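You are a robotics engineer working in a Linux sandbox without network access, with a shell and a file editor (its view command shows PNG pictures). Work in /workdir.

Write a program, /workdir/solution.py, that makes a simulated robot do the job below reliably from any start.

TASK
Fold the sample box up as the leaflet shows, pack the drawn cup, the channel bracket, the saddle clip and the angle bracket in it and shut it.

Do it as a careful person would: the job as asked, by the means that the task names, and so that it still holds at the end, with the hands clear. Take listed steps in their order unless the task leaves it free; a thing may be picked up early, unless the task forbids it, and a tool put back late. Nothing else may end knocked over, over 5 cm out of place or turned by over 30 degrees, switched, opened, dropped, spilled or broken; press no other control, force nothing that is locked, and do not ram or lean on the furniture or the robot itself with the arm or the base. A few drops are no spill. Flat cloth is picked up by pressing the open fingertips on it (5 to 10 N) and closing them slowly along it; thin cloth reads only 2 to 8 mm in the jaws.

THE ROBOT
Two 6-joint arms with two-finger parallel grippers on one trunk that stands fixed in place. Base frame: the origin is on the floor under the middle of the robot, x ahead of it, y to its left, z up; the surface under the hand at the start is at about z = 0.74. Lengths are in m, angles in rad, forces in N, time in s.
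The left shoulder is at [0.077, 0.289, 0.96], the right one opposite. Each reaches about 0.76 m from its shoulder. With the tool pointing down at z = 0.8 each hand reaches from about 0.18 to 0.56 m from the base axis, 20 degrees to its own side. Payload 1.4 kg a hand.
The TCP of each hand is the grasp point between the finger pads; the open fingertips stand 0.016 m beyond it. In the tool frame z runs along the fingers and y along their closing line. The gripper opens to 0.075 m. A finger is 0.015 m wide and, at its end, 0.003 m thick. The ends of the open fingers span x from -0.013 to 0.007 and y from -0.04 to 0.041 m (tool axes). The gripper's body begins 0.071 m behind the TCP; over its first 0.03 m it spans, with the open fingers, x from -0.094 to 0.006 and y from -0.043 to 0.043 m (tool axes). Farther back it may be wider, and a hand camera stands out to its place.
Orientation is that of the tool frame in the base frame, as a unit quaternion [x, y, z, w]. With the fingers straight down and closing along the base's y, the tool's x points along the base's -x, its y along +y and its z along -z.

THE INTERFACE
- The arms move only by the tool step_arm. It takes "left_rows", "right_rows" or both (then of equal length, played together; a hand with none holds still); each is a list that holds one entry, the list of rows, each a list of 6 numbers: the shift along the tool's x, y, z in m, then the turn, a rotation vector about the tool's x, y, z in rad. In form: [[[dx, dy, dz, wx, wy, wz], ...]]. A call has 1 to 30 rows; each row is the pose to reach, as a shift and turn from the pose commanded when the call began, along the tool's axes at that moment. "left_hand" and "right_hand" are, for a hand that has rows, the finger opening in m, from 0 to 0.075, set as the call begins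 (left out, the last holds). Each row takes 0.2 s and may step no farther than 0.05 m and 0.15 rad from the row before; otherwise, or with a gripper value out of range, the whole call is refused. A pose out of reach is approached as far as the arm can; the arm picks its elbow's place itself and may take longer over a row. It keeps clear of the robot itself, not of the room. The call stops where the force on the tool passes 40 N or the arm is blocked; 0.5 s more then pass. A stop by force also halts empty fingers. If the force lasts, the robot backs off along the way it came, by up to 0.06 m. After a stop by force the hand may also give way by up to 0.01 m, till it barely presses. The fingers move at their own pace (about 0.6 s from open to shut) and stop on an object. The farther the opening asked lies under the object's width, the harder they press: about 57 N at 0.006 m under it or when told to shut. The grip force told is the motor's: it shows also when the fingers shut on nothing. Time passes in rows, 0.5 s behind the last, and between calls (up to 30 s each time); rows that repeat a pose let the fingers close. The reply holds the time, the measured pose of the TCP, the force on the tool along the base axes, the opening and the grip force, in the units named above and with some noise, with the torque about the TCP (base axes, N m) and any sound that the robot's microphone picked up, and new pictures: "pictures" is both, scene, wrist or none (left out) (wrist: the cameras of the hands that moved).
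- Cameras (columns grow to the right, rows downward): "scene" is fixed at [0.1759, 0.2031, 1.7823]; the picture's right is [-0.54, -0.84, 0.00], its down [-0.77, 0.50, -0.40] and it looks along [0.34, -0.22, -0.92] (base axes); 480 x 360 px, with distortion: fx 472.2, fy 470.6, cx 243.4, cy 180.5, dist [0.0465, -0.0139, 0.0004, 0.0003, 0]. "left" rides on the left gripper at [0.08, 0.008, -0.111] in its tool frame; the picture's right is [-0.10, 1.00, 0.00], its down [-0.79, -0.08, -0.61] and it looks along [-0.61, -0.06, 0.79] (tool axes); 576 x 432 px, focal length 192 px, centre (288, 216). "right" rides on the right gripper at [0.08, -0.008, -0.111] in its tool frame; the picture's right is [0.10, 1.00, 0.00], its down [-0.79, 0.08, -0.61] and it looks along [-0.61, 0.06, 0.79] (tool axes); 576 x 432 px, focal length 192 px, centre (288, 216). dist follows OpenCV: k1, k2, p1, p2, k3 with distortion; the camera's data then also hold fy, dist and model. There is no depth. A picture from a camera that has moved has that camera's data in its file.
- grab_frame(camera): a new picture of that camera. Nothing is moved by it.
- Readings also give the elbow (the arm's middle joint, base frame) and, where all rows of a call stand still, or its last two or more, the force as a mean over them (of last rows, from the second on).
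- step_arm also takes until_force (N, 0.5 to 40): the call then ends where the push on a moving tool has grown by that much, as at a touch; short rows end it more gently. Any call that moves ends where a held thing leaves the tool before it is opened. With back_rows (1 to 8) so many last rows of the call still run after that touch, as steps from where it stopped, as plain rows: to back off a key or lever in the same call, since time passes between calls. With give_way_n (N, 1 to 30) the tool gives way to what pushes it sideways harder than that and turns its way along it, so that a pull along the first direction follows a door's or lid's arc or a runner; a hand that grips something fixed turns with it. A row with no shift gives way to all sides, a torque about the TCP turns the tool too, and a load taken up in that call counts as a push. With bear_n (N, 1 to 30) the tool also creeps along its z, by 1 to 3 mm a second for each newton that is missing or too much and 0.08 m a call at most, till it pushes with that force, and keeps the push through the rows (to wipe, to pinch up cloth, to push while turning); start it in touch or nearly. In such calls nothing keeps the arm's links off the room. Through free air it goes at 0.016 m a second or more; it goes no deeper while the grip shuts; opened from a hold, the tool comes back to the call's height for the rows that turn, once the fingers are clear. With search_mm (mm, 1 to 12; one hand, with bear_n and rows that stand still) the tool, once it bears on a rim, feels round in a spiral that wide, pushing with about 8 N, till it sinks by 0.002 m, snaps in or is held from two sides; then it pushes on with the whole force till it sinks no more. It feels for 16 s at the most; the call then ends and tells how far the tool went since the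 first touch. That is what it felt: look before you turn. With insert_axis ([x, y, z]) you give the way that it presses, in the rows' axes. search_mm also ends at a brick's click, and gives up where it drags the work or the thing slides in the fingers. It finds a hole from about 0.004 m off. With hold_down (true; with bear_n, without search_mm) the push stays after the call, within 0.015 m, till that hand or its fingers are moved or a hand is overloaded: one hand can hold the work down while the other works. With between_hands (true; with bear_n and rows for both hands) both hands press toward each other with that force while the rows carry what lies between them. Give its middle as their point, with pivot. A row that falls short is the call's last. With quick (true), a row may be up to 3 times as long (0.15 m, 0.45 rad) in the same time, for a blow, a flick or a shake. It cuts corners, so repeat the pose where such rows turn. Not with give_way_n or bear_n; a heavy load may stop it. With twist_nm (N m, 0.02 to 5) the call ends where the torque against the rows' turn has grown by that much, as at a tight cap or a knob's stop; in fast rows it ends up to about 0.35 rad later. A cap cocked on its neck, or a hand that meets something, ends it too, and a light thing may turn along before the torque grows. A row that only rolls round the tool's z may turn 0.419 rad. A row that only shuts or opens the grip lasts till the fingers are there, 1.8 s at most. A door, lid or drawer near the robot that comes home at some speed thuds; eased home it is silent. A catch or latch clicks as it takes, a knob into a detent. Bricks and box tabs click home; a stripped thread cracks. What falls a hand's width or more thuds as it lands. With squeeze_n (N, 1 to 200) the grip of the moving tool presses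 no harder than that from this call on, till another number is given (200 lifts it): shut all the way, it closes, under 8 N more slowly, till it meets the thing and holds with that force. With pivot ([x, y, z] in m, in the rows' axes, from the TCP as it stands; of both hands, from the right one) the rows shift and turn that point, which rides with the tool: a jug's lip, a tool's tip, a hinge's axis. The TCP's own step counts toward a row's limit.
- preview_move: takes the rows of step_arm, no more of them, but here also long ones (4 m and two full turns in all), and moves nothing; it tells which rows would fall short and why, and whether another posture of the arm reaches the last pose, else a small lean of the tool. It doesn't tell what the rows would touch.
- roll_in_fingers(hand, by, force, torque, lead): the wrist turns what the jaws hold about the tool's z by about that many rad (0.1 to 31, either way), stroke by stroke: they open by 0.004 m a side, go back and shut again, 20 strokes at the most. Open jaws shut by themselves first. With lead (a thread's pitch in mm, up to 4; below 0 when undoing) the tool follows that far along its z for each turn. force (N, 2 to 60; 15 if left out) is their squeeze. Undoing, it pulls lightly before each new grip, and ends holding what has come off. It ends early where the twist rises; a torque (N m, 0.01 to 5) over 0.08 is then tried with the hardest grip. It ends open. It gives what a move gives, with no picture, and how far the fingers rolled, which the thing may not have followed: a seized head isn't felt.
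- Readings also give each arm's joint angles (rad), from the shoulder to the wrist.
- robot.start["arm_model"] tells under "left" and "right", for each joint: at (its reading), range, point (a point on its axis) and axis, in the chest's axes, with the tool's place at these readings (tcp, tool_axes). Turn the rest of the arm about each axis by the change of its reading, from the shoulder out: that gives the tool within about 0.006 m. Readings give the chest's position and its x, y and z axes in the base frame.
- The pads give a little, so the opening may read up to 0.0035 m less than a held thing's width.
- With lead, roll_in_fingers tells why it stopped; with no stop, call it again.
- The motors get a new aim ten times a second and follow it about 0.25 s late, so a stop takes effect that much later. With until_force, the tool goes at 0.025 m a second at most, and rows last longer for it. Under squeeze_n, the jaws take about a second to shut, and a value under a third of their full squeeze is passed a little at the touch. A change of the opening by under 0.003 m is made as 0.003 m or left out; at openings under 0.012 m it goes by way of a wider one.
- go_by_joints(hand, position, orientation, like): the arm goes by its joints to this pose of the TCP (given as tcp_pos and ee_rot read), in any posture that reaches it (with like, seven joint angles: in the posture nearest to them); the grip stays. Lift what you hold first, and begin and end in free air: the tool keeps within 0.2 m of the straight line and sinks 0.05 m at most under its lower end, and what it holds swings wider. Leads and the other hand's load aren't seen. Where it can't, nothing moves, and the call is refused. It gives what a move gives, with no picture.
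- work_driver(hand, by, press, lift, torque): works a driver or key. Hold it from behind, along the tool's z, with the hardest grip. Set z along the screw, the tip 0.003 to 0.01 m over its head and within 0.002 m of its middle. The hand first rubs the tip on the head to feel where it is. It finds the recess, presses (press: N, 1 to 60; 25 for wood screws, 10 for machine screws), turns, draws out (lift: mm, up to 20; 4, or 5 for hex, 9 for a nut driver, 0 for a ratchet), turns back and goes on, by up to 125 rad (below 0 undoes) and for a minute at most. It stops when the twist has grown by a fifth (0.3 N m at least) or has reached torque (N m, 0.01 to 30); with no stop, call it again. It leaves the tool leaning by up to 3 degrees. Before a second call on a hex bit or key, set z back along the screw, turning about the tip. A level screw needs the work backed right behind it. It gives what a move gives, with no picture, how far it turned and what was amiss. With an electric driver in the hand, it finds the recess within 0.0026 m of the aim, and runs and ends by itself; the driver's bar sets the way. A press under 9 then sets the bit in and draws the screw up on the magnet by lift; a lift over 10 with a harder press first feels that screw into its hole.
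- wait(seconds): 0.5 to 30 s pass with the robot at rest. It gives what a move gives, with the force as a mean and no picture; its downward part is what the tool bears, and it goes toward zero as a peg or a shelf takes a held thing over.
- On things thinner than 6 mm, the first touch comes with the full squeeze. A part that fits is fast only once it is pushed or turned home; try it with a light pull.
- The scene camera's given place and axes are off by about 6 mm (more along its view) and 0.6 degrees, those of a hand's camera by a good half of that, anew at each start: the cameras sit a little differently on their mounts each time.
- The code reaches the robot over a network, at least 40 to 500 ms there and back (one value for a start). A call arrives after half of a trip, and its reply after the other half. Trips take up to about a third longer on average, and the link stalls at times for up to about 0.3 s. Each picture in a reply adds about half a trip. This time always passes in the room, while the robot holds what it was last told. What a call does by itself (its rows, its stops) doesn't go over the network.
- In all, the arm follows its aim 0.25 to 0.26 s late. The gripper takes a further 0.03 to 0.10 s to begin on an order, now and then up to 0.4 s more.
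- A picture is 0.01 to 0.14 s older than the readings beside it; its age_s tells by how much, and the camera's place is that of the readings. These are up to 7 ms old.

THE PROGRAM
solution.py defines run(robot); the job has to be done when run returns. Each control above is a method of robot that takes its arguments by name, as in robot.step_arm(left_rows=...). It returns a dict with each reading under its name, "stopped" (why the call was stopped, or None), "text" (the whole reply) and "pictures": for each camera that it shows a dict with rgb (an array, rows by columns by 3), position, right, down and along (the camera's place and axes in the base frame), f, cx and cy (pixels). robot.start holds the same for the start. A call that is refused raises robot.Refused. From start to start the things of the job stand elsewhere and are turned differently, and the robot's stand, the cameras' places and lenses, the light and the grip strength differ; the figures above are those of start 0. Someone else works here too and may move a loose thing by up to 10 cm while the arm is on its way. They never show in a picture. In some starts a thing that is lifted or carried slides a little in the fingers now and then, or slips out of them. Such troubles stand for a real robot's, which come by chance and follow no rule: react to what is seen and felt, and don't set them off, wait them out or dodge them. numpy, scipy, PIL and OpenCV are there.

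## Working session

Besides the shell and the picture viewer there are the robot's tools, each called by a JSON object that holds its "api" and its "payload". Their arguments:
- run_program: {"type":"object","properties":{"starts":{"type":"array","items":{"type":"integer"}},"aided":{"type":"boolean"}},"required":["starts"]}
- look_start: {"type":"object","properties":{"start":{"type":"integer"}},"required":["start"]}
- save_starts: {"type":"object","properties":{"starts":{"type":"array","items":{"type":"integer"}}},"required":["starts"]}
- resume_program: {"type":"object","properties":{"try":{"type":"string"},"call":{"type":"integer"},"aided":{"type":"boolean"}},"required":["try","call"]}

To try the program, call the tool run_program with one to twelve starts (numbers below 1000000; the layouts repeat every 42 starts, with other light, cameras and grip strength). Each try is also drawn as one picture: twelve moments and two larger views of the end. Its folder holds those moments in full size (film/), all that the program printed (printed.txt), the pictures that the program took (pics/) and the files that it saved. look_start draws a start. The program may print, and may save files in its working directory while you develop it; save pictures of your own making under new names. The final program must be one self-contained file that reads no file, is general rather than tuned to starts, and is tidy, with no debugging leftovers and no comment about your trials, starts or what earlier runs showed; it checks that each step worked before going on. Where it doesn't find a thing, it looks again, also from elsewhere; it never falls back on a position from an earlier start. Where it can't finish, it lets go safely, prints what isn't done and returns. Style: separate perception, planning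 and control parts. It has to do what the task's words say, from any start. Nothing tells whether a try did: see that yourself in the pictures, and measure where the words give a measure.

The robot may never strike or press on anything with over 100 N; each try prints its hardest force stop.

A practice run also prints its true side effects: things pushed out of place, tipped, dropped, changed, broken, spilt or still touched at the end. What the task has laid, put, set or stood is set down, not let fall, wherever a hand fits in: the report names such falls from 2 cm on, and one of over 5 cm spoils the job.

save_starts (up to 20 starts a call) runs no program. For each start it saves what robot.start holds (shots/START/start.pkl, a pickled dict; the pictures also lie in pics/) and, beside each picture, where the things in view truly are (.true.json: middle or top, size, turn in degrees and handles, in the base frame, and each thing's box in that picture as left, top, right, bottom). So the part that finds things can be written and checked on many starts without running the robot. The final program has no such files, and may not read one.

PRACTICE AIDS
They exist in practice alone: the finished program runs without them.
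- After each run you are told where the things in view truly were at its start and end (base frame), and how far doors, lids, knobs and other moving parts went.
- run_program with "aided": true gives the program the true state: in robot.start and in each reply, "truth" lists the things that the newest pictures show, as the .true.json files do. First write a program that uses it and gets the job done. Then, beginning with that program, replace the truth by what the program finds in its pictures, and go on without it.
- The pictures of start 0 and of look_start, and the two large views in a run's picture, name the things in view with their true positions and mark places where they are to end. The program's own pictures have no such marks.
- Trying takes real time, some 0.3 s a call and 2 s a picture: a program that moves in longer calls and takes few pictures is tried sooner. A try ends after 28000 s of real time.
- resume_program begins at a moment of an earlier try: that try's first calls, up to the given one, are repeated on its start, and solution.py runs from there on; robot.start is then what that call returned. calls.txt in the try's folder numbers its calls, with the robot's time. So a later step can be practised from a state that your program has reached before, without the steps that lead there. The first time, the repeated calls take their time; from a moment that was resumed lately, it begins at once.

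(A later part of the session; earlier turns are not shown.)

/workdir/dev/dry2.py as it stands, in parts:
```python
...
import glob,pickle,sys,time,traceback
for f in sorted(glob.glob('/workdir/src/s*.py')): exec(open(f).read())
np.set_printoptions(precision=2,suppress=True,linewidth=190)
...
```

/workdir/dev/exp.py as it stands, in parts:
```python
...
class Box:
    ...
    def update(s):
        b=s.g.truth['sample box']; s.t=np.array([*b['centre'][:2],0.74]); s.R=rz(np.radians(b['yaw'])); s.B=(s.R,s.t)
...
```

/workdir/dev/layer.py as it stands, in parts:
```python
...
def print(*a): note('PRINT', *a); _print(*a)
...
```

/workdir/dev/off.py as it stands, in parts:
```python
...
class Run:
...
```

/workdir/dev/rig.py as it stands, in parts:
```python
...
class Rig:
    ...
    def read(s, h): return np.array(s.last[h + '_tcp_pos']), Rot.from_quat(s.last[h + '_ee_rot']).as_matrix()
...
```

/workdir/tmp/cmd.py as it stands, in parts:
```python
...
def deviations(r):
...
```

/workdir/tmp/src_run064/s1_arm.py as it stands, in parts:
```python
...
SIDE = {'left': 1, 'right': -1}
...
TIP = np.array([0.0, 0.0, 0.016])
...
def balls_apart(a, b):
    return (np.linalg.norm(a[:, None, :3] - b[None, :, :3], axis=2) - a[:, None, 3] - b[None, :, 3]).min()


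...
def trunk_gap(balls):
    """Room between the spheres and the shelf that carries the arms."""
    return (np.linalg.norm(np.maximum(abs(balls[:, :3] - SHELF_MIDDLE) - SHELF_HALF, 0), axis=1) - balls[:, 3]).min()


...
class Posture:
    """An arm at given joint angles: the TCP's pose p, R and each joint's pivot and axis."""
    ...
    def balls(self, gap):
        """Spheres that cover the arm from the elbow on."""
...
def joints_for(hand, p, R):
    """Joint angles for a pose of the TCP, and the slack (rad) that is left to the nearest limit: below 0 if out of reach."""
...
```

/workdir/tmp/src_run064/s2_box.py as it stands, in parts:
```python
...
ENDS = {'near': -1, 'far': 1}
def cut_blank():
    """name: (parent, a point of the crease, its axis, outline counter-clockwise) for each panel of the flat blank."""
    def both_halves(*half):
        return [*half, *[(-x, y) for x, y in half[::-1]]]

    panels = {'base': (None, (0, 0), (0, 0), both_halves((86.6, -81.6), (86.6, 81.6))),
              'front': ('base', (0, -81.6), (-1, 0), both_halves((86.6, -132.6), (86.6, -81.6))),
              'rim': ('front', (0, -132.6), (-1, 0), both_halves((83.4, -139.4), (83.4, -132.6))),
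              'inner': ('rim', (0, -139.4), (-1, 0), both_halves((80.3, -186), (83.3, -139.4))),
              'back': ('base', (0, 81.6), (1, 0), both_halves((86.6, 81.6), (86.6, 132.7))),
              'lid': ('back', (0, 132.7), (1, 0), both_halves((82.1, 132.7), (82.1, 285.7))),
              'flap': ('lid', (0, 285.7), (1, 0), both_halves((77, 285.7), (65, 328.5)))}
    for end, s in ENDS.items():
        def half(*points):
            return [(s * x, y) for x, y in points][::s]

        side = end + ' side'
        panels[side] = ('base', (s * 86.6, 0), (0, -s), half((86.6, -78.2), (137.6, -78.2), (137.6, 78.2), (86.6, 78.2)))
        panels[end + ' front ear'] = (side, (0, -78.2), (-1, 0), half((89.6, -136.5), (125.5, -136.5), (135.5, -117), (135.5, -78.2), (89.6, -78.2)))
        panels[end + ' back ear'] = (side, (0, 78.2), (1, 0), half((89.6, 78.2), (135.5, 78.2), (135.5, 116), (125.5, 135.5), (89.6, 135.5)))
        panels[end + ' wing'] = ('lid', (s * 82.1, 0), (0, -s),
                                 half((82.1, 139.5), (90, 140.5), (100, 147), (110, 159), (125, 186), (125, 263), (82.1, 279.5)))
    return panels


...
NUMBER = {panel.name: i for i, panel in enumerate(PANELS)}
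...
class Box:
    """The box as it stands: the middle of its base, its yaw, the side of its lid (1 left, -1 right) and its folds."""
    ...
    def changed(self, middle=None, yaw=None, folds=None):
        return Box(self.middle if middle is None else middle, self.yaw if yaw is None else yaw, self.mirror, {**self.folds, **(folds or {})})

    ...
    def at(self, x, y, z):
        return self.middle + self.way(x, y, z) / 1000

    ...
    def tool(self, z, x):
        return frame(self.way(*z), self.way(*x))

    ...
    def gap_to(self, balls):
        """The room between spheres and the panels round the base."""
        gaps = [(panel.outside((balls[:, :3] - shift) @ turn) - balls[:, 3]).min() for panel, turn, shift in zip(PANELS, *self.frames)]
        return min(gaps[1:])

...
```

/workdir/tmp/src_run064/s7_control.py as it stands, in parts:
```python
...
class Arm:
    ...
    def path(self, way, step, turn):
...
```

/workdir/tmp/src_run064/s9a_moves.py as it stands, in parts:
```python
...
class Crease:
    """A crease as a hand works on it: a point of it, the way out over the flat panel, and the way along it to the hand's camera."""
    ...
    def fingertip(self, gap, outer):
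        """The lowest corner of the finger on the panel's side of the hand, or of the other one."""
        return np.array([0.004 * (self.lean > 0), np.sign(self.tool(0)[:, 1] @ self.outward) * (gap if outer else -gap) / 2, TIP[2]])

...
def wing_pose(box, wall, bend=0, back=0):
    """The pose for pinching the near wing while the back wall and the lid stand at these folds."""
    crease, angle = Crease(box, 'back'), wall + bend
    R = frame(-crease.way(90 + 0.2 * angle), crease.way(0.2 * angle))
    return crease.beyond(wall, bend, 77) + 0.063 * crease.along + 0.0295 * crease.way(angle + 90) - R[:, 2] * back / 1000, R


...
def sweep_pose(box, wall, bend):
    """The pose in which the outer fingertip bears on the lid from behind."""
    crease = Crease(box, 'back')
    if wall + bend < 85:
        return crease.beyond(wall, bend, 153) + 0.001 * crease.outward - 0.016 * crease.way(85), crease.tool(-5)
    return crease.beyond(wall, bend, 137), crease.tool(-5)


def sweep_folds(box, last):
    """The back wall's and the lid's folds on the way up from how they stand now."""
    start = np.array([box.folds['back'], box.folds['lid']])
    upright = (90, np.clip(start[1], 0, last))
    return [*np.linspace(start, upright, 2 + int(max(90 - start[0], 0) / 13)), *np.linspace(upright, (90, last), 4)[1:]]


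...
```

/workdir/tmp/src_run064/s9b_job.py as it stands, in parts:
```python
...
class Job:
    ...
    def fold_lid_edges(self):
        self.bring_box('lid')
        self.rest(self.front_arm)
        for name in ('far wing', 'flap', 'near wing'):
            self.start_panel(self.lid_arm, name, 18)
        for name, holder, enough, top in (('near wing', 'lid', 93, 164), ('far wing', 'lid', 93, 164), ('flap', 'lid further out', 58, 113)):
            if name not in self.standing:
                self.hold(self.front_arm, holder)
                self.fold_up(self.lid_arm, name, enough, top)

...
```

```bash
cd /workdir && X=1 python3 tmp/lg.py 064_start2 r 957 975 bw lid fl; X=1 python3 tmp/lg.py 064_start4 r 878 896 bw lid fl
```

```text
958 s8 G -15,-42,109 at -18,-42,107 F 0,0,-1 ft 1,0,2 g60 rot 0,0,0 ap68 sl0.75 | 90,67,64
959 s4 G -15,-24,101 at -15,-22,101 F 0,0,-1 ft -2,-3,1 g60 rot 0,0,0 ap61 sl0.76 | 90,66,64
960 s3 G -15,-9,95 at -13,-5,95 F 0,2,-1 ft -3,-3,2 g60 rot -1,0,0 ap41 sl0.77 | 87,70,85
961 s3 G -15,3,89 at -13,9,91 F 0,5,-1 ft -2,-5,1 g60 rot -1,0,0 ap27 sl0.77 | 85,72,113
962 s2 G -15,3,88 at -14,10,89 F 0,7,-1 ft 1,-3,1 g60 rot -1,0,0 ap26 sl0.81 | 85,74,114
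963 s2 G -15,1,82 at -14,7,82 F 0,7,-2 ft 2,-3,2 g60 rot -1,0,0 ap28 sl0.89 | 86,77,113
964 s2 G -15,-1,75 at -13,6,77 F 0,7,-2 ft 1,-3,1 g60 rot -1,0,0 ap31 sl0.98 | 86,80,113
965 s2 G -15,-4,69 at -14,4,72 F 0,6,-3 ft 1,-2,3 g60 rot -1,0,0 ap34 sl1.04 | 87,82,113
966 s2 G -15,-4,69 at -14,3,72 F 0,4,-3 ft 3,0,2 g60 rot -1,0,0 ap35 sl1.05 | 87,83,112
967 s4 G -15,-5,69 at -14,-1,70 F 0,0,-2 ft -2,0,1 g75 rot -1,0,0 ap38 sl0.99 | 87,82,93
968 s7 G -15,-8,54 at -17,-9,50 F 0,0,-6 ft -2,-1,4 g75 rot 0,1,0 ap24 sl0.77 | 90,92,88
969 s12 G -15,-48,199 at -14,-50,199 F 0,0,0 ft 0,0,-2 g75 rot 0,0,0 ap136 sl0.42 | 90,92,88
970 s0 G -15,-48,199 at -15,-50,199 F 0,0,0 ft 0,0,-2 g75 rot 0,0,0 ap178 sl0.42 | 90,92,88
971 s0 G -15,-48,199 at -15,-50,199 F 0,0,0 ft 0,0,-1 g75 rot 0,0,0 ap409 sl0.42 | 90,92,88
972 w0 G -15,-48,199 at -14,-51,200 F 0,0,0 ft 1,0,-1 g75 rot 0,0,0 ap410 sl0.42 | 90,92,88
973 w0 G -15,-48,199 at -14,-50,201 F 0,0,0 ft 1,0,-1 g75 rot 0,0,0 ap410 sl0.42 | 90,92,88
975 s3 G -9,-88,202 at -9,-89,202 F 0,0,0 ft 0,0,0 g75 rot 0,0,0 ap411 sl0.42 | 90,92,88
879 s8 G -15,-42,109 at -17,-42,109 F 0,0,-1 ft 0,1,1 g60 rot 0,1,0 ap67 sl0.73 | 90,66,64
880 s4 G -15,-24,101 at -14,-24,101 F 0,0,-1 ft -2,-1,1 g60 rot 0,0,0 ap63 sl0.75 | 90,67,64
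881 s3 G -15,-9,95 at -14,-8,96 F 0,2,-1 ft -2,-4,1 g60 rot -1,0,0 ap45 sl0.76 | 88,69,81
882 s3 G -15,3,89 at -14,5,91 F 0,5,-1 ft -3,-7,2 g61 rot -1,0,0 ap30 sl0.76 | 88,70,112
883 s2 G -15,3,88 at -15,7,88 F 0,7,-2 ft 2,-5,3 g61 rot -1,0,0 ap28 sl0.81 | 87,73,112
884 s2 G -15,1,82 at -15,5,84 F 0,7,-2 ft 2,-4,2 g61 rot -1,-1,0 ap30 sl0.89 | 86,76,112
885 s2 G -15,-1,75 at -15,4,78 F 0,7,-2 ft 2,-5,3 g61 rot -1,0,0 ap32 sl0.96 | 86,80,112
886 s2 G -15,-4,69 at -15,2,72 F 0,6,-3 ft 2,-3,3 g61 rot -1,0,0 ap36 sl1.05 | 87,83,112
887 s2 G -15,-4,69 at -15,1,72 F 0,4,-4 ft 2,-2,4 g61 rot -1,-1,0 ap37 sl1.06 | 87,83,111
888 s4 G -15,-5,69 at -16,-2,69 F 0,0,-2 ft -2,0,1 g75 rot -1,0,0 ap40 sl1.00 | 87,84,92
889 s7 G -15,-8,54 at -18,-8,53 F 0,0,-6 ft -2,-2,4 g75 rot 0,1,0 ap25 sl0.74 | 90,92,88
890 s12 G -15,-48,199 at -15,-48,198 F 0,0,0 ft 3,2,-1 g75 rot 0,0,0 ap134 sl0.41 | 88,94,86
891 s0 G -15,-48,199 at -16,-49,199 F 0,0,0 ft 0,0,0 g75 rot 0,0,0 ap178 sl0.41 | 88,94,86
892 s0 G -15,-48,199 at -16,-49,199 F 0,0,0 ft 1,2,0 g75 rot 0,0,0 ap400 sl0.41 | 88,94,86
893 w0 G -15,-48,199 at -15,-49,200 F 0,0,0 ft 0,1,-1 g75 rot 0,0,0 ap399 sl0.41 | 88,94,86
894 w0 G -15,-48,199 at -15,-49,200 F 0,0,0 ft 0,0,0 g75 rot 0,0,0 ap400 sl0.41 | 88,94,86
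896 s3 G -11,-87,200 at -12,-88,200 F 0,0,0 ft -2,-2,-2 g75 rot 0,0,0 ap400 sl0.41 | 88,94,86
```

```bash
cd /workdir && cat tmp/cmd.py; cat dev/off.py
```

```text
exec(open('/workdir/dev/off.py').read())
def deviations(r):
    cmd={}; out=[]
    for i,(n,kw,rep) in enumerate(r.log):
        if 'left_tcp_pos' not in rep: continue
        M={h:(np.array(rep[h+'_tcp_pos']),Rotation.from_quat(rep[h+'_ee_rot']).as_matrix()) for h in SIDE}
        if n=='go_by_joints': cmd[kw['hand']]=(np.array(kw['position']),Rotation.from_quat(kw['orientation']).as_matrix())
        for h in SIDE:
            if h+'_rows' in kw and h in cmd:
                d=np.array(kw[h+'_rows'][0][-1]); p,R=cmd[h]; cmd[h]=(p+R@d[:3],R@rotation(d[3:]))
                out.append((i+1,h,len(kw[h+'_rows'][0]),np.linalg.norm(cmd[h][0]-M[h][0]),np.linalg.norm(turn_between(cmd[h][1],M[h][1])),rep.get('stopped'),np.array(rep[h+'_ft_force']),cmd[h][0]-M[h][0]))
        if rep.get('stopped'): cmd=dict(M)
    return out
if __name__=='__main__':
  for s in sys.argv[1:]:
    print(s,'; '.join(f"{i}{h[0]} n{k} {d*1000:.0f}mm {a:.2f} F{np.linalg.norm(f):.0f}{' STOP' if st else ''}" for i,h,k,d,a,st,f,v in deviations(Run(s)) if st or (d>0.085 and k>14)))
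import glob,pickle,time,os,sys
for f in sorted(glob.glob('/workdir/src/s[0-8]*.py')): exec(open(f).read())
np.set_printoptions(precision=2,suppress=True,linewidth=190)
class Run:
    def __init__(s,name):
        s.dir=sorted(glob.glob(f'/workdir/runs/{name}*'),key=len)[0]; s.log,s.dump=pickle.load(open(s.dir+'/log.pkl','rb'))
        s.files={c:sorted(glob.glob(f'{s.dir}/pics/*_{c}.png'),key=lambda f:int(os.path.basename(f).split('_')[0])) for c in ('scene','left','right')}
        s.first={c:len(f)-sum(k[0]==c for k in s.dump.get('views',{})) for c,f in s.files.items()}
    def truth(s,n=None):
        T={}
        for _,_,r in s.log[:n]:
            for t in r.get('truth') or []: T[t['name']]=t
        return T
    def view(s,cam,i,cal=None):
        n,q,tint,balls,*dr=s.dump['views'][cam,i]; shot=dict(s.log[n-1][2]['pictures'][cam]); shot['rgb']=cv2.imread(s.files[cam][i-1+s.first[cam]])[...,::-1].copy()
        v=View(cam,shot,tint,q,dr[0] if dr else np.zeros(6)); v.index=i; v.n=n
        if cal: cal.place(v)
        v.mask(np.vstack([b[:-6 if h==cam else None] for h,b in balls.items()])); return v
def mkbox(d): return Box(d['middle'],d['yaw'],d['mirror'],d['folds'])
def mkcal(d): c=Calibration(); c.values=d['values'].copy(); return c
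def tile(ims,n,path='/workdir/tmp/a.png'):
    h=max(i.shape[0] for i in ims);w=max(i.shape[1] for i in ims)
    W=np.zeros((h*((len(ims)+n-1)//n),w*n,3),np.uint8)
    for k,i in enumerate(ims): W[h*(k//n):h*(k//n)+i.shape[0],w*(k%n):w*(k%n)+i.shape[1]]=i
    cv2.imwrite(path,W[...,::-1])
def overlay(v,box,sc=1.5):
    im=cv2.resize(v.rgb,None,fx=sc,fy=sc,interpolation=cv2.INTER_CUBIC); im=(im*(0.6+0.4*cv2.resize(v.free,im.shape[1::-1]))[...,None]).astype('uint8'); e=BoxEdges(v,box,4)
    for (x,y),a,w in zip((e.pixel+.5)*sc,e.agreement(1.8),e.weight):
        if w>0: cv2.circle(im,(int(x),int(y)),1,(0,255,0) if a>0.5 else (255,0,0),-1)
    return im
```

```bash
cd /workdir && cat > tmp/blk.py <<'P'
exec(open('/workdir/tmp/cmd.py').read().split("if __name__")[0])
for s in sys.argv[1:]:
    r=Run(s); D=deviations(r); out=[]
    for k,(i,h,n,d,a,st,f,v) in enumerate(D):
        kw=r.log[i-1][1]
        if r.log[i-2][1].get('squeeze_n')==12 and r.log[i-2][1].get(h+'_hand')==0.02:
            out.append(f"{i} n{n} {d*1000:.0f}/{a:.2f} g{r.log[i-2][2][h+'_finger_gap']*1000:.0f}>{r.log[i-1][2][h+'_finger_gap']*1000:.0f} dt{r.log[i-1][2]['clock']-r.log[i-2][2]['clock']:.1f}{' STOP' if st else ''}")
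    print(s,'; '.join(out))
P
python3 tmp/blk.py 064_start2 064_start13 064_start4 064_start16 064_start11 064_start26; python3 - <<'P'
exec(open('/workdir/dev/off.py').read())
r=Run('064_start2')
for i in (189,198): print(r.log[i][2]['text'][:900]); print({k:v for k,v in r.log[i][1].items() if 'rows' not in k})
P
```

```text
064_start2 190 n12 107/0.31 g63>62 dt3.1; 199 n15 126/0.41 g63>44 dt4.3 STOP; 263 n12 37/0.04 g64>61 dt3.1; 273 n15 53/0.13 g62>55 dt3.7; 384 n14 53/0.12 g64>60 dt3.5; 392 n18 71/0.20 g63>50 dt4.3; 574 n12 108/0.32 g59>56 dt3.1; 580 n15 122/0.39 g58>34 dt4.3 STOP; 604 n12 55/0.06 g59>56 dt3.1; 610 n15 68/0.14 g58>52 dt3.7; 622 n12 41/0.05 g56>52 dt3.1; 630 n15 54/0.12 g60>54 dt3.8
064_start13 188 n12 105/0.31 g66>64 dt3.2; 194 n15 123/0.40 g66>42 dt4.3 STOP; 257 n12 38/0.03 g64>62 dt3.2; 267 n15 52/0.12 g64>60 dt3.8; 350 n14 55/0.11 g64>61 dt3.6; 359 n18 72/0.21 g64>52 dt4.6; 498 n12 108/0.32 g60>58 dt3.2; 507 n15 120/0.38 g60>34 dt4.3 STOP; 531 n12 53/0.06 g59>58 dt3.1; 537 n15 65/0.13 g58>54 dt3.8; 549 n12 39/0.04 g58>57 dt3.4; 558 n15 52/0.12 g56>52 dt3.8
064_start4 181 n12 105/0.30 g61>60 dt3.0; 187 n15 108/0.31 g62>59 dt3.7; 235 n12 39/0.03 g67>65 dt3.0; 245 n15 52/0.10 g67>62 dt3.7; 360 n14 56/0.11 g60>58 dt3.5; 369 n18 72/0.20 g61>50 dt4.2; 506 n12 102/0.29 g63>61 dt3.0; 512 n15 113/0.38 g62>36 dt4.1 STOP; 536 n12 58/0.06 g62>60 dt3.0; 545 n15 70/0.13 g60>55 dt3.7; 556 n12 44/0.05 g57>55 dt3.0; 564 n15 59/0.14 g58>54 dt3.6
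064_start16 196 n12 105/0.31 g64>62 dt3.3; 202 n15 107/0.33 g63>59 dt3.9; 248 n12 38/0.03 g65>63 dt3.3; 258 n15 55/0.13 g63>47 dt3.9; 344 n14 56/0.11 g60>59 dt3.7; 353 n18 70/0.20 g63>51 dt4.5; 490 n12 107/0.31 g59>58 dt3.3; 499 n15 121/0.39 g60>36 dt4.4 STOP; 535 n12 55/0.06 g58>57 dt3.3; 544 n15 67/0.13 g58>54 dt3.9; 556 n12 39/0.04 g58>56 dt3.3; 565 n15 54/0.12 g58>53 dt3.9
064_start11 132 n12 107/0.32 g66>62 dt3.0; 138 n15 126/0.41 g62>41 dt4.1 STOP; 202 n12 39/0.04 g65>62 dt3.0; 212 n15 56/0.15 g61>47 dt3.6; 295 n14 57/0.11 g64>59 dt3.4; 304 n18 73/0.20 g63>51 dt4.2; 434 n12 97/0.29 g59>22 dt3.2; 441 n12 109/0.33 g52>48 dt3.0; 450 n15 108/0.34 g57>38 dt3.7; 461 n12 54/0.07 g60>54 dt3.0; 470 n15 67/0.15 g57>50 dt3.6; 482 n12 41/0.05 g57>55 dt3.0; 491 n15 56/0.14 g58>50 dt3.6
064_start26 197 n12 104/0.31 g61>60 dt3.1; 203 n15 117/0.38 g61>44 dt4.3 STOP; 317 n12 43/0.05 g63>62 dt3.1; 324 n15 60/0.14 g64>60 dt3.7; 412 n14 63/0.09 g65>64 dt3.5; 418 n18 78/0.19 g63>50 dt4.4; 563 n12 106/0.31 g59>57 dt3.1; 569 n15 106/0.33 g60>38 dt3.7; 578 n12 61/0.06 g58>57 dt3.2; 587 n15 71/0.12 g59>55 dt3.8; 599 n12 45/0.03 g58>57 dt3.1; 608 n15 58/0.12 g57>51 dt3.7
clock: 322.2
left_tcp_pos: [0.3662, 0.0305, 0.7502]
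left_ee_rot: [-0.074, 0.936, -0.331, 0.09]
left_ft_force: [0.0, 1.3, 22.9]
left_mean force: [-0.17, 0.8, 22.83]
left_torque: [-0.14, 0.03, 0.02]
left_finger_gap: 0.0
left_grasp_force: 45.4
left_joint angles: [0.473, 0.684, 0.0, 2.175, -0.269, 1.115, 0.763]
left_elbow: [0.226, 0.2149, 1.165]
right_tcp_pos: [0.4815, -0.0926, 0.7657]
right_ee_rot: [0.71, -0.682, 0.034, -0.173]
right_ft_force: [4.5, 0.1, 19.7]
right_mean force: [4.79, 0.39, 19.4]
right_torque: [-0.06, 0.76, -0.03]
right_finger_gap: 0.0617
right_grasp_force: 7.7
right_joint angles: [0.529, 0.764, 0.0, 1.688, 0.337, 1.541, -1.077]
right_elbow: [0.235, -0.198, 1.151]
right joints allow a turn about the tool's z of: [3.142, -0.873]
chest position: [-0.0003, 0.0, 0.9601]
chest axes: [[1.0, 0.0, 0.0005], [0.0, 1.0, -0.0001], [-0.0005, 0.0001, 1.0]]
{}
clock: 342.1
left_tcp_pos: [0.3711, 0.0233, 0.76]
left_ee_rot: [-0.071, 0.927, -0.356, 0.092]
left_ft_force: [-0.1, 0.3, 1.5]
left_mean force: [0.1, 0.73, 22.06]
left_torque: [-0.06, 0.0, -0.01]
left_finger_gap: 0.0
left_grasp_force: 46.3
left_joint angles: [0.469, 0.679, 0.0, 2.169, -0.298, 1.073, 0.777]
left_elbow: [0.226, 0.2159, 1.1651]
right_tcp_pos: [0.4942, -0.0899, 0.7796]
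right_ee_rot: [0.695, -0.663, 0.107, -0.257]
right_ft_force: [0.9, -0.8, 0.8]
right_mean force: [6.51, 0.73, 11.22]
right_torque: [-0.03, -0.09, -0.01]
right_finger_gap: 0.0444
right_grasp_force: 0.0
right_joint angles: [0.557, 0.688, 0.0, 1.878, 0.017, 1.646, -1.084]
right_elbow: [0.2189, -0.201, 1.164]
right joints allow a turn about the tool's z of: [3.142, -0.873]
chest position: [0.0002, -0.0001, 0.9601]
chest axes: [[1.0, 0.0, 0.0], [0.0, 1.0, 0.0], [0.0, 0.0, 1.0]]
stops so far: 1
stopped in row 15 (righ
{}
```

```bash
cd /workdir && grep -A22 "^def stroke" tmp/src_ctx11_start/s9a_moves.py; cat > tmp/dv.py <<'P'
exec(open('/workdir/tmp/cmd.py').read().split("if __name__")[0])
rows=[]
for d in sorted(glob.glob('/workdir/runs/06[24]_start*')):
    r=Run(os.path.basename(d))
    for i,h,n,dd,a,st,f,v in deviations(r):
        if not st and n>=3: rows.append((dd,a,os.path.basename(d),i,h,n))
print('largest position leads'); [print(f"{x[0]*1000:.0f} {x[1]:.2f}",*x[2:]) for x in sorted(rows,key=lambda x:-x[0])[:8]]
print('largest turn leads'); [print(f"{x[0]*1000:.0f} {x[1]:.2f}",*x[2:]) for x in sorted(rows,key=lambda x:-x[1])[:8]]
P
python3 tmp/dv.py
```

```text
def stroke(arm, crease, angle, behind, tilt):
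    """One fingertip holds the card down behind the crease; the other hooks the flat panel's cut edge, and the hand tips it up.

    Tells whether the edge stayed on the finger.
    """
    gap = min(FULL_GAP, (crease.length + behind + 7) / 1000)
    p, level, tipped, force = crease.at(-behind, 0, 1.5), crease.tool(tilt), crease.tool(angle), -25 * UP
    arm.use_point(crease.fingertip(gap, outer=False))
    arm.move((p + 0.02 * UP, level), gap=gap)
    arm.anchor()
    press(arm, p, level, force)
    arm.move(gap=0.02, squeeze_n=12, hold=5)
    arm.point = crease.fingertip(max(arm.opening, gap - 0.01), outer=False)
    arm.move((p, level, force - 3 * crease.outward), (p, tipped, force - 3 * crease.outward), turn=0.05, hold=8)
    hooked = arm.opening > 0.036
    arm.move((p, tipped), (p + 0.007 * UP, tipped), (p + 0.03 * UP, tipped), gap=gap, step=0.012)
    return hooked


def loosen(arm, crease, angles, behind):
    """Strokes a flat panel up to each of the angles, after which its edge stays clear of the table."""
    for angle in angles:
        if not any(stroke(arm, crease, angle, behind, tilt) for tilt in (-3.2, -4.8, -2)):
largest position leads
242 1.77 064_start21 887 left 12
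233 0.33 064_start21 883 left 11
187 0.26 064_start21 880 left 7
187 0.26 064_start21 878 left 3
187 0.26 064_start21 879 left 3
187 0.26 064_start21 877 left 9
151 0.47 062_start6 636 left 12
150 0.50 062_start6 293 right 13
largest turn leads
242 1.77 064_start21 887 left 12
147 1.44 064_start21 886 left 20
15 0.96 062_start2 682 right 20
6 0.94 062_start2 679 right 11
150 0.50 062_start6 293 right 13
147 0.49 062_start3 126 left 13
145 0.49 062_start4 292 left 13
148 0.49 062_start13 139 right 13
```

```bash
cd /workdir && grep -v "^\[[0-9]* t[0-9]*\] look" runs/064_start23/notes.txt | head -50 | cut -c1-220; echo; grep -B12 -A10 "does not stay raised" runs/064_start21/notes.txt | cut -c1-170; echo; grep -B12 -A14 "does not come up" runs/064_start31/notes.txt | cut -c1-170; echo; grep -B6 -A4 "passed its limit" runs/064_start18/notes.txt | cut -c1-170
```

```text
[0 t0] === 0 find the blank and the parts
[69 t107] survey mirror -1 at 444,26,-6 edge 0.236 leaflet 0.708 dra 0.78 514,-335 (4mm 2d) ang 0.74 525,346 (3mm 1d) cha 0.58 625,-199 (0mm 1d) sad 0.40 692,328 (4mm 2d)
[69 t107] === 1 make room
[69 t107] locate saddle clip
[72 t119] parts l11 ang 0.59 689,329 (162mm -25d)
[75 t124] parts l12 ang 0.47 700,212 (218mm 178d)
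[79 t131] parts l13 sad 0.54 689,333 (8mm 2d)
[79 t131] locate angle bracket
[82 t136] parts l14
[85 t141] parts l15 ang 0.58 695,330 (167mm -17d)
[89 t151] parts r11 dra 0.53 699,-111 (294mm -1d) cha 0.76 624,-198 (2mm 1d)
[89 t151] take r cha w30 tilt33
[95 t160]    took True 29.3
[96 t164] set_down r cha w30 tilt33
[106 t173] parts r12 cha 0.79 459,-400 (3mm -0d)
[110 t183] parts l16 sad 0.57 685,333 (12mm 1d) ang 0.52 697,224 (209mm -76d)
[113 t187] parts l17 sad 0.73 688,333 (9mm -1d) ang 0.46 697,218 (212mm -23d)
[113 t187] take l sad w24 tilt45
[123 t198]    took True 23.8
[124 t202] set_down l sad w24 tilt45
[133 t211] parts l18 sad 0.72 465,424 (9mm -3d)
[136 t218] parts l19
[136 t218] locate angle bracket
[139 t222] parts l20
[142 t227] parts l21
[146 t234] parts l22
[146 t234] search_parts
[181 t284] parts l23,l24,l25,l26,l27,r13,r14,r15,r16,r17,s3 sad 0.53 462,422 (9mm 0d) ang 0.46 241,600 (383mm 133d) dra 0.64 509,-339 (3mm -1d) cha 0.82 456,-401 (2mm -0d)
[185 t301] parts l28
[188 t307] parts l29
[191 t312] parts l30
[191 t312] search_parts
[225 t359] parts l31,l32,l33,l34,l35,r18,r19,r20,r21,r22,s4 sad 0.51 462,421 (9mm -1d) dra 0.64 510,-336 (1mm -2d) cha 0.81 456,-400 (2mm -0d)
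[225 t359] search_parts
[259 t413] parts l36,l37,l38,l39,l40,r23,r24,r25,r26,r27,s5 sad 0.50 462,421 (9mm 0d) ang 0.45 525,348 (4mm 1d) dra 0.63 509,-339 (3mm -1d) cha 0.82 456,-401 (2mm -0d)
[259 t413] PRINT Trying to make room: the angle bracket is not to be found
[259 t413] let_go
[265 t426] locate saddle clip
[268 t429] parts l41 sad 0.73 461,422 (10mm -1d) ang 0.72 517,354 (13mm 1d)
[268 t429] === 2 fold up the sides
[270 t438] drag
[289 t468] stroke 16 16 -3 -> True
[296 t484] stroke 24 16 -3
[301 t497]    > stopped in row 15 (left hand): the arm was blocked; the commanded pose is now the measured one
[301 t497] PRINT Trying to fold up the sides: stopped in row 15 (left hand): the arm was blocked; the commanded pose is now the measured one
[301 t497] let_go
[324 t537] push_over 12 151
[357 t577] slide far side
[381 t616] stroke 16 16 -3 -> True
[390 t633] stroke 24 16 -3 -> True

[682 t1428] look l31 q0.94:115 at 381,-155,-3 err 0,-2,-1 w2 ri=85(90) in=95(89) fl=67(66)
[682 t1428] === 7 raise the back wall
[687 t1441] look r40 q0.89:200 at 382,-155,-3 err 1,-4,-0 w3 ri=85(90) in=95(89)
[687 t1441] slide front
[695 t1457] look r41 q0.91:180 at 387,-19,-0 err 1,-1,-1 w0 in=95(90)
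[698 t1463] look r42 q0.86:129 at 389,-19,-0 err 3,-1,-1 w3 in=95(90)
[706 t1479] look l32 q0.92:148 at 386,-20,-0 err -1,-2,-1 w1 in=95(90) ba=-1(0) li=1(-0)
[706 t1479] lift_by_wing
[717 t1507] look l33 q0.71:146 at 382,-22,2 err -4,-2,-0 TILT5 w3 ri=85(92) in=95(88) ba=24(8) li=-8(4) nw=100(91)
[719 t1518] sweep 20
[731 t1545] ease_back 20
[738 t1562] look r43 q0.90:157 at 385,-23,2 err 0,-1,-1 w1 ri=85(92) in=95(88) ba=5(8) li=6(3) nw=100(91)
[738 t1562] PRINT Trying to raise the back wall: the back wall does not stay raised
[738 t1562] let_go
[747 t1582] look r44 q0.86:120 at 388,-22,2 err 2,-0,-1 w3 ri=85(92) in=95(88) nw=100(91)
[754 t1598] look l34 q0.90:142 at 383,-22,2 err -2,-0,-1 w1 ri=85(92) in=95(88) ba=9(8) li=2(3) nw=100(91)
[754 t1598] lift_by_wing
[765 t1625] look l35 q0.85:162 at 383,-21,2 err -2,-0,-1 w1 ri=85(92) in=95(87) ba=25(24) li=3(5) nw=100(91)
[767 t1635] sweep 20
[778 t1660] ease_back 20
[785 t1678] look r45 q0.89:143 at 386,-22,2 err 0,-1,-0 w0 ri=85(92) in=95(87) ba=40(43) li=10(7) nw=100(91)
[785 t1678] === 8 pack the parts
[789 t1690] parts r46 dra 0.69 418,-420 (5mm -1d)

[622 t1198] === 7 raise the back wall
[627 t1210] look r38 q0.87:178 at 392,-145,0 err 1,1,0 w4 ri=85(93) in=95(86)
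[627 t1210] slide front
[636 t1225] look r39 q0.90:196 at 385,-21,0 err -0,2,0 w1 ri=85(92) in=95(87)
[639 t1231] look r40 q0.87:133 at 386,-21,-0 err 1,2,-0 w4 ri=85(92) in=95(87)
[647 t1247] look l28 q0.94:151 at 384,-24,0 err -1,-0,-0 w1 ri=85(92) in=95(87) ba=-1 li=2(-0)
[647 t1247] lift_by_wing
[660 t1278] look l29,s3 q0.55:146/0.58:223/0.59:150 at 380,-28,3 err -4,-0,-0 TILT4 w4 ri=85(94) in=95(86) ba=22 li=-11(-3) nw=97(92)
[660 t1278] lift_by_wing
[671 t1313] look l30 q0.95:132 at 382,-30,2 err -1,-1,0 w0 ri=85(94) in=95(86) ba=4(6) li=-1(-3) nw=97(92)
[671 t1313] lift_by_wing
[682 t1341] look l31 q0.90:146 at 382,-32,2 err -1,-1,-1 w0 ri=85(94) in=95(85) ba=18(18) li=-2(-2) nw=97(91)
[682 t1341] PRINT Trying to raise the back wall: the lid does not come up
[682 t1341] let_go
[692 t1366] look r41 q0.89:182 at 383,-29,2 err 1,3,0 w3 ri=85(94) in=95(85) nbe=80(94) nw=97(91) fbe=80(92)
[692 t1366] slide front
[705 t1384] look r42 q0.92:184 at 388,-50,0 err -0,3,0 w3 ri=85(93) in=95(86) nbe=80(94) fbe=80(92)
[708 t1390] look r43 q0.82:166 at 390,-50,-0 err 1,2,-0 w5 ri=85(93) in=95(86) nbe=80(94) nw=97(91) fbe=80(92)
[718 t1406] look l32 q0.89:143 at 389,-53,0 err 1,-1,-0 w0 ri=85(94) in=95(85) ns=88(90) nbe=93(94) nw=97(91) fbe=80(92)
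[722 t1416] look l33 q0.92:121 at 389,-53,0 err 1,-0,-0 w2 ri=85(94) in=95(85) nw=97(91) fs=90(90) fbe=92(92)
[727 t1429] look r44 q0.93:179 at 388,-49,0 err -0,2,0 w2 ri=85(94) in=95(85) nw=97(91)
[727 t1429] slide front
[740 t1447] look r45 q0.90:193 at 388,-21,-0 err -0,1,-0 w1 ri=85(93) in=95(86) nw=97(91)
[743 t1453] look r46 q0.83:143 at 389,-21,-0 err 1,2,-0 w5 ri=85(93) in=95(86) nw=97(91)
[753 t1470] look l34 q0.89:150 at 386,-23,-0 err -2,-0,-0 w1 ri=85(94) in=95(85) ba=20(19) li=-2(-2) nw=97(91)
[755 t1480] sweep 20
[767 t1506] ease_back 20

[270 t517] look r23 q0.81:83 at 386,-48,-1 err -1,1,0 w1 ns=20(18)
[270 t517] push_over 20 145
[300 t558] look r24 q0.80:88 at 386,-46,-0 err -3,3,0 w2 ns=84(84) nfe=-1(-3) nbe=-2(-3)
[300 t558] === 3 turn in the front ears
[304 t568] look r25 q0.87:95 at 391,-51,-0 err 1,-2,0 w1 ns=81(84) nfe=-3(-3)
[304 t568] turn_ear near front ear 152
[307 t574]    > stopped in row 2 (left hand): the force on the tool passed its limit at 40 N (the readings are from after the stop); the commanded pose is now the measure
[307 t574] PRINT Trying to turn in the front ears: stopped in row 2 (left hand): the force on the tool passed its limit at 40 N (the readings are from after the stop); th
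[307 t574] let_go
[319 t601] look l16 q0.71:156 at 391,-49,-0 err 2,-1,-0 w1 nfe=87(-0)
[329 t618] look r26 q0.87:99 at 390,-49,-0 err 1,-1,-0 w0 ns=83(84) nfe=-0(-0)
[329 t618] turn_ear near front ear 152
```

```bash
cd /workdir && for d in runs/064_start*; do echo -n "$(basename $d): "; sed -n '/=== 7/,/=== 8/p' $d/notes.txt | grep -A1 "lift_by_wing\|ease_back" | grep look | sed -E 's/.*(q[0-9.]+):.*err ([-0-9,]+)( TILT[0-9]+)?.*( ba=[^ ]+)( li=[^ ]+).*/\1 \3\4\5;/' | tr '\n' ' '; echo; done; grep -c TILT runs/064_start*/notes.txt | tr '\n' ' '; cat > tmp/tl.py <<'P'
exec(open('/workdir/dev/off.py').read())
for d in sorted(glob.glob('/workdir/runs/%s_start*'%sys.argv[1])):
    r=Run(os.path.basename(d)); st=sorted((v[0],k) for k,v in r.dump['states'].items()); M={}; F={}
    for i,(n,kw,rep) in enumerate(r.log):
        k=max(k for c,k in st if c<=i)
        for t in rep.get('truth') or []:
            if t['name']=='sample box' and t.get('tilt'): M[k]=max(M.get(k,0),t['tilt'])
        if 'left_ft_force' in rep: F[k]=max(F.get(k,0),*[np.linalg.norm(rep[h+'_ft_force']) for h in SIDE])
    print(os.path.basename(d),'tilt',M,'F',{k:round(v) for k,v in F.items() if v>32})
P
python3 tmp/tl.py 064
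```

```text
064_start11: q0.90  ba=22 li=-2(-1); q0.90  ba=40(43) li=10; 
064_start13: q0.88  ba=23 li=-1(-1); q0.87  ba=40(43) li=11; 
064_start16: q0.86  ba=20(19) li=-2(-1); q0.89  ba=40(43) li=10; 
064_start18: q0.91  ba=19 li=-3; q0.82  ba=40(43) li=10; 
064_start2: q0.87  TILT1 ba=16(13) li=-3(-1); q0.88  ba=23(23) li=0(-0); q0.92  ba=42(43) li=8; 
064_start21: q0.71  TILT5 ba=24(8) li=-8(4); q0.90  ba=5(8) li=6(3); q0.85  ba=25(24) li=3(5); q0.89  ba=40(43) li=10(7); 
064_start23: q0.97  ba=19 li=-1; q0.91  ba=40(43) li=10; 
064_start26: q0.89  ba=21 li=-4; q0.87  ba=42(43) li=9; 
064_start31: q0.55  TILT4 ba=22 li=-11(-3); q0.95  ba=4(6) li=-1(-3); q0.90  ba=18(18) li=-2(-2); q0.92  ba=41(43) li=9(7); 
064_start4: q0.92  ba=20(18) li=-3(-2); q0.89  ba=42(43) li=8; 
064_start41: q0.86  TILT1 ba=13 li=-5(-2); q0.86  ba=20 li=-2; q0.87  ba=40(43) li=9; 
064_start7: q0.91  ba=22 li=-2(-1); q0.92  ba=40(43) li=10; 
runs/064_start11/notes.txt:0 runs/064_start13/notes.txt:0 runs/064_start16/notes.txt:0 runs/064_start18/notes.txt:0 runs/064_start2/notes.txt:1 runs/064_start21/notes.txt:1 runs/064_start23/notes.txt:0 runs/064_start26/notes.txt:0 runs/064_start31/notes.txt:1 runs/064_start4/notes.txt:0 runs/064_start41/notes.txt:1 runs/064_start7/notes.txt:0 064_start11 tilt {7: 5} F {}
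064_start13 tilt {5: 1, 7: 4} F {}
064_start16 tilt {7: 7} F {}
064_start18 tilt {5: 1, 7: 8} F {}
064_start2 tilt {5: 1, 7: 13} F {}
064_start21 tilt {2: 1, 7: 17} F {}
064_start23 tilt {6: 1, 7: 6} F {}
064_start26 tilt {2: 1, 5: 1, 7: 6, 8: 1} F {}
064_start31 tilt {5: 1, 6: 1, 7: 19} F {}
064_start4 tilt {5: 1, 7: 9} F {}
064_start41 tilt {5: 1, 7: 16, 9: 1} F {}
064_start7 tilt {3: 2, 5: 1, 7: 6} F {}
```

```bash
cd /workdir && python3 tmp/lg.py 064_start31 l 647 672 bw lid lw; python3 tmp/lg.py 064_start31 r 640 660 bw lid | awk 'NR%2==1'
```

```text
648 s2 G -78,209,69 at -79,209,69 F 0,0,0 ft 0,0,2 g35 | 0,0,99
649 s3 G -78,209,29 at -81,210,28 F 0,0,0 ft 0,0,2 g35 | 0,0,99
650 s7 G -78,209,29 at -81,211,26 F 0,0,0 ft -1,0,2 g2 | 0,0,91
651 s13 G -78,76,133 at -100,121,156 F 0,0,0 ft -5,8,3 g4 | 0,14,91
652 w0 G -78,76,133 at -96,111,148 F 0,0,0 ft -4,6,2 g4 | 0,13,91
653 s6 G -78,154,111 at -87,155,111 F 0,0,0 ft 1,-4,0 g3 | 0,10,92
654 s3 G -78,154,111 at -84,154,111 F 0,0,0 ft 0,-1,-1 g30 | 6,-3,92
655 s3 G -78,141,195 at -81,140,195 F 0,0,0 ft 0,1,-2 g30 | 6,-3,92
656 s6 G -78,181,163 at -78,181,163 F 0,0,0 ft 1,-2,0 g35 | 6,-3,92
657 w0 G -78,181,163 at -78,181,163 F 0,0,0 ft 2,-2,0 g35 | 6,-3,92
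659 w0 G -78,181,163 at -78,181,163 F 0,0,0 ft 1,-2,0 g35 | 6,-3,92
661 s2 G -92,190,102 at -93,190,103 F 0,0,0 ft 0,-1,2 g35 | 6,-3,92
662 s3 G -92,192,62 at -94,192,61 F 0,0,0 ft 0,-1,2 g35 | 6,-3,92
663 s7 G -92,192,62 at -94,193,60 F 0,0,0 ft -1,0,-1 g0 | 6,-3,92
664 s13 G -86,68,133 at -85,70,133 F 0,0,0 ft -3,6,-1 g0 | 6,-3,92
665 w0 G -86,68,133 at -85,69,131 F 0,0,0 ft -2,2,0 g0 | 6,-3,92
666 s6 G -90,146,111 at -90,146,109 F 0,0,0 ft 1,-3,-1 g0 | 6,-3,92
667 s3 G -90,146,111 at -90,146,110 F 0,0,0 ft 1,-2,0 g30 | 6,-3,92
668 s3 G -89,133,195 at -90,133,194 F 0,0,0 ft -2,3,-2 g30 | 6,-3,92
669 s6 G -91,173,163 at -91,172,162 F 0,0,0 ft 1,-2,0 g35 | 6,-3,92
670 w0 G -91,173,163 at -91,172,162 F 0,0,0 ft 1,-3,0 g35 | 6,-3,92
672 s3 G -88,198,78 at -89,197,77 F 0,0,0 ft 0,-2,1 g35 | 6,-3,92
640 s1 G 34,-61,95 at 34,-62,92 F 0,0,0 ft 2,0,0 g0 | 0,0
642 s1 G 35,-61,65 at 36,-61,64 F 0,0,0 ft -1,0,0 g0 | 0,0
644 s0 G 35,-61,55 at 35,-61,48 F 0,3,-18 ft 0,-2,17 g0 | 0,0
646 w0 G 35,-61,55 at 35,-61,48 F 0,3,-18 ft 0,-2,16 g0 | 0,0
649 s0 G 35,-61,55 at 35,-60,48 F 0,3,-18 ft 0,-2,17 g0 | 0,0
651 s0 G 35,-61,55 at 40,-66,44 F 0,3,-18 ft -1,-3,18 g0 | 0,14
653 s0 G 35,-61,55 at 40,-59,45 F 0,3,-18 ft 1,1,15 g0 | 0,10
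655 s0 G 35,-61,55 at 40,-58,45 F 0,3,-18 ft 0,1,16 g0 | 6,-3
657 w0 G 35,-61,55 at 40,-58,45 F 0,3,-18 ft -1,1,16 g0 | 6,-3
```

```bash
cd /workdir && cat > tmp/fl.py <<'P'
import glob,pickle,sys
for f in sorted(glob.glob('/workdir/src/s*.py')): exec(open(f).read())
np.set_printoptions(precision=3,suppress=True,linewidth=190)
F={n:0 for n in NUMBER}; F.update({'front':90,'rim':85,'inner':95,'flap':66,'near wing':98,'far wing':98}); F.update({e+s:90 for e in ENDS for s in (' side',' front ear',' back ear')})
def hand(h,p,R,point,gap):
    q,sl=joints_for(h,p-R@point,R); return Posture(h,q).balls(gap),sl
for bx in (0.35,0.385,0.41):
  box=Box((bx,-0.02),0,1,F)
  for place,z,x in (((-13,10,3),(0.2,0.75,-1),(-1,0,0)),((-13,25,3),(0.2,0.85,-1),(-1,0,0)),((-5,25,3),(0.25,0.95,-1),(-1,0,0)),((-5,35,3),(0.25,1.05,-1),(-1,0,0)),((-5,15,3),(0.25,0.85,-1),(-1,0,0)),((5,15,3),(0.3,0.85,-1),(-1,0,0))):
    p,R=box.at(*place),box.tool(z,x); B,sl=hand('right',p,R,TIP,0)
    g0=box.gap_to(B); g1=min(box.changed(folds={'back':a,'lid':b}).gap_to(B) for a,b in sweep_folds(box,26)+[(90,20)])
    ap=min(balls_apart(B,hand('left',*wing_pose(box,a),TIP,0.004)[0]) for a in range(0,81,10))
    pt=Crease(box,'back').fingertip(0.07,outer=True)
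    ap2=min(balls_apart(B,hand('left',*sweep_pose(box,a,b),pt,0.07)[0]) for a,b in sweep_folds(box.changed(folds={'back':20}),20))
    ap3=balls_apart(B,hand('left',*wing_pose(box,20,back=85),TIP,0.035)[0])
    print(bx,place,z,f'slack {sl:.2f} walls {g0*1000:.0f} lid {g1*1000:.0f} other arm: wing {ap*1000:.0f} sweep {ap2*1000:.0f} look {ap3*1000:.0f} trunk {trunk_gap(B)*1000:.0f}')
P
python3 tmp/fl.py
```

```text
0.35 (-13, 10, 3) (0.2, 0.75, -1) slack 0.84 walls -11 lid -11 other arm: wing -10 sweep 18 look 150 trunk 43
0.35 (-13, 25, 3) (0.2, 0.85, -1) slack 0.85 walls -5 lid -5 other arm: wing -16 sweep 15 look 147 trunk 45
0.35 (-5, 25, 3) (0.25, 0.95, -1) slack 0.83 walls -11 lid -11 other arm: wing -8 sweep 25 look 153 trunk 51
0.35 (-5, 35, 3) (0.25, 1.05, -1) slack 0.84 walls -4 lid -4 other arm: wing -10 sweep 24 look 151 trunk 52
0.35 (-5, 15, 3) (0.25, 0.85, -1) slack 0.83 walls -13 lid -13 other arm: wing -7 sweep 25 look 155 trunk 49
0.35 (5, 15, 3) (0.3, 0.85, -1) slack 0.83 walls -13 lid -13 other arm: wing -6 sweep 26 look 156 trunk 55
0.385 (-13, 10, 3) (0.2, 0.75, -1) slack 0.99 walls -11 lid -11 other arm: wing -9 sweep 19 look 152 trunk 78
0.385 (-13, 25, 3) (0.2, 0.85, -1) slack 1.00 walls -5 lid -5 other arm: wing -13 sweep 15 look 148 trunk 79
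0.385 (-5, 25, 3) (0.25, 0.95, -1) slack 0.98 walls -11 lid -11 other arm: wing -5 sweep 25 look 154 trunk 85
0.385 (-5, 35, 3) (0.25, 1.05, -1) slack 0.96 walls -4 lid -4 other arm: wing -7 sweep 24 look 152 trunk 87
0.385 (-5, 15, 3) (0.25, 0.85, -1) slack 0.98 walls -13 lid -13 other arm: wing -4 sweep 25 look 156 trunk 84
0.385 (5, 15, 3) (0.3, 0.85, -1) slack 0.98 walls -13 lid -13 other arm: wing -3 sweep 27 look 157 trunk 90
0.41 (-13, 10, 3) (0.2, 0.75, -1) slack 1.06 walls -11 lid -11 other arm: wing -7 sweep 19 look 151 trunk 103
0.41 (-13, 25, 3) (0.2, 0.85, -1) slack 1.01 walls -5 lid -5 other arm: wing -10 sweep 16 look 147 trunk 104
0.41 (-5, 25, 3) (0.25, 0.95, -1) slack 0.98 walls -11 lid -11 other arm: wing -2 sweep 25 look 154 trunk 110
0.41 (-5, 35, 3) (0.25, 1.05, -1) slack 0.94 walls -4 lid -4 other arm: wing -4 sweep 24 look 152 trunk 111
0.41 (-5, 15, 3) (0.25, 0.85, -1) slack 1.03 walls -13 lid -13 other arm: wing -1 sweep 26 look 156 trunk 108
0.41 (5, 15, 3) (0.3, 0.85, -1) slack 1.05 walls -13 lid -13 other arm: wing -1 sweep 27 look 157 trunk 115
```

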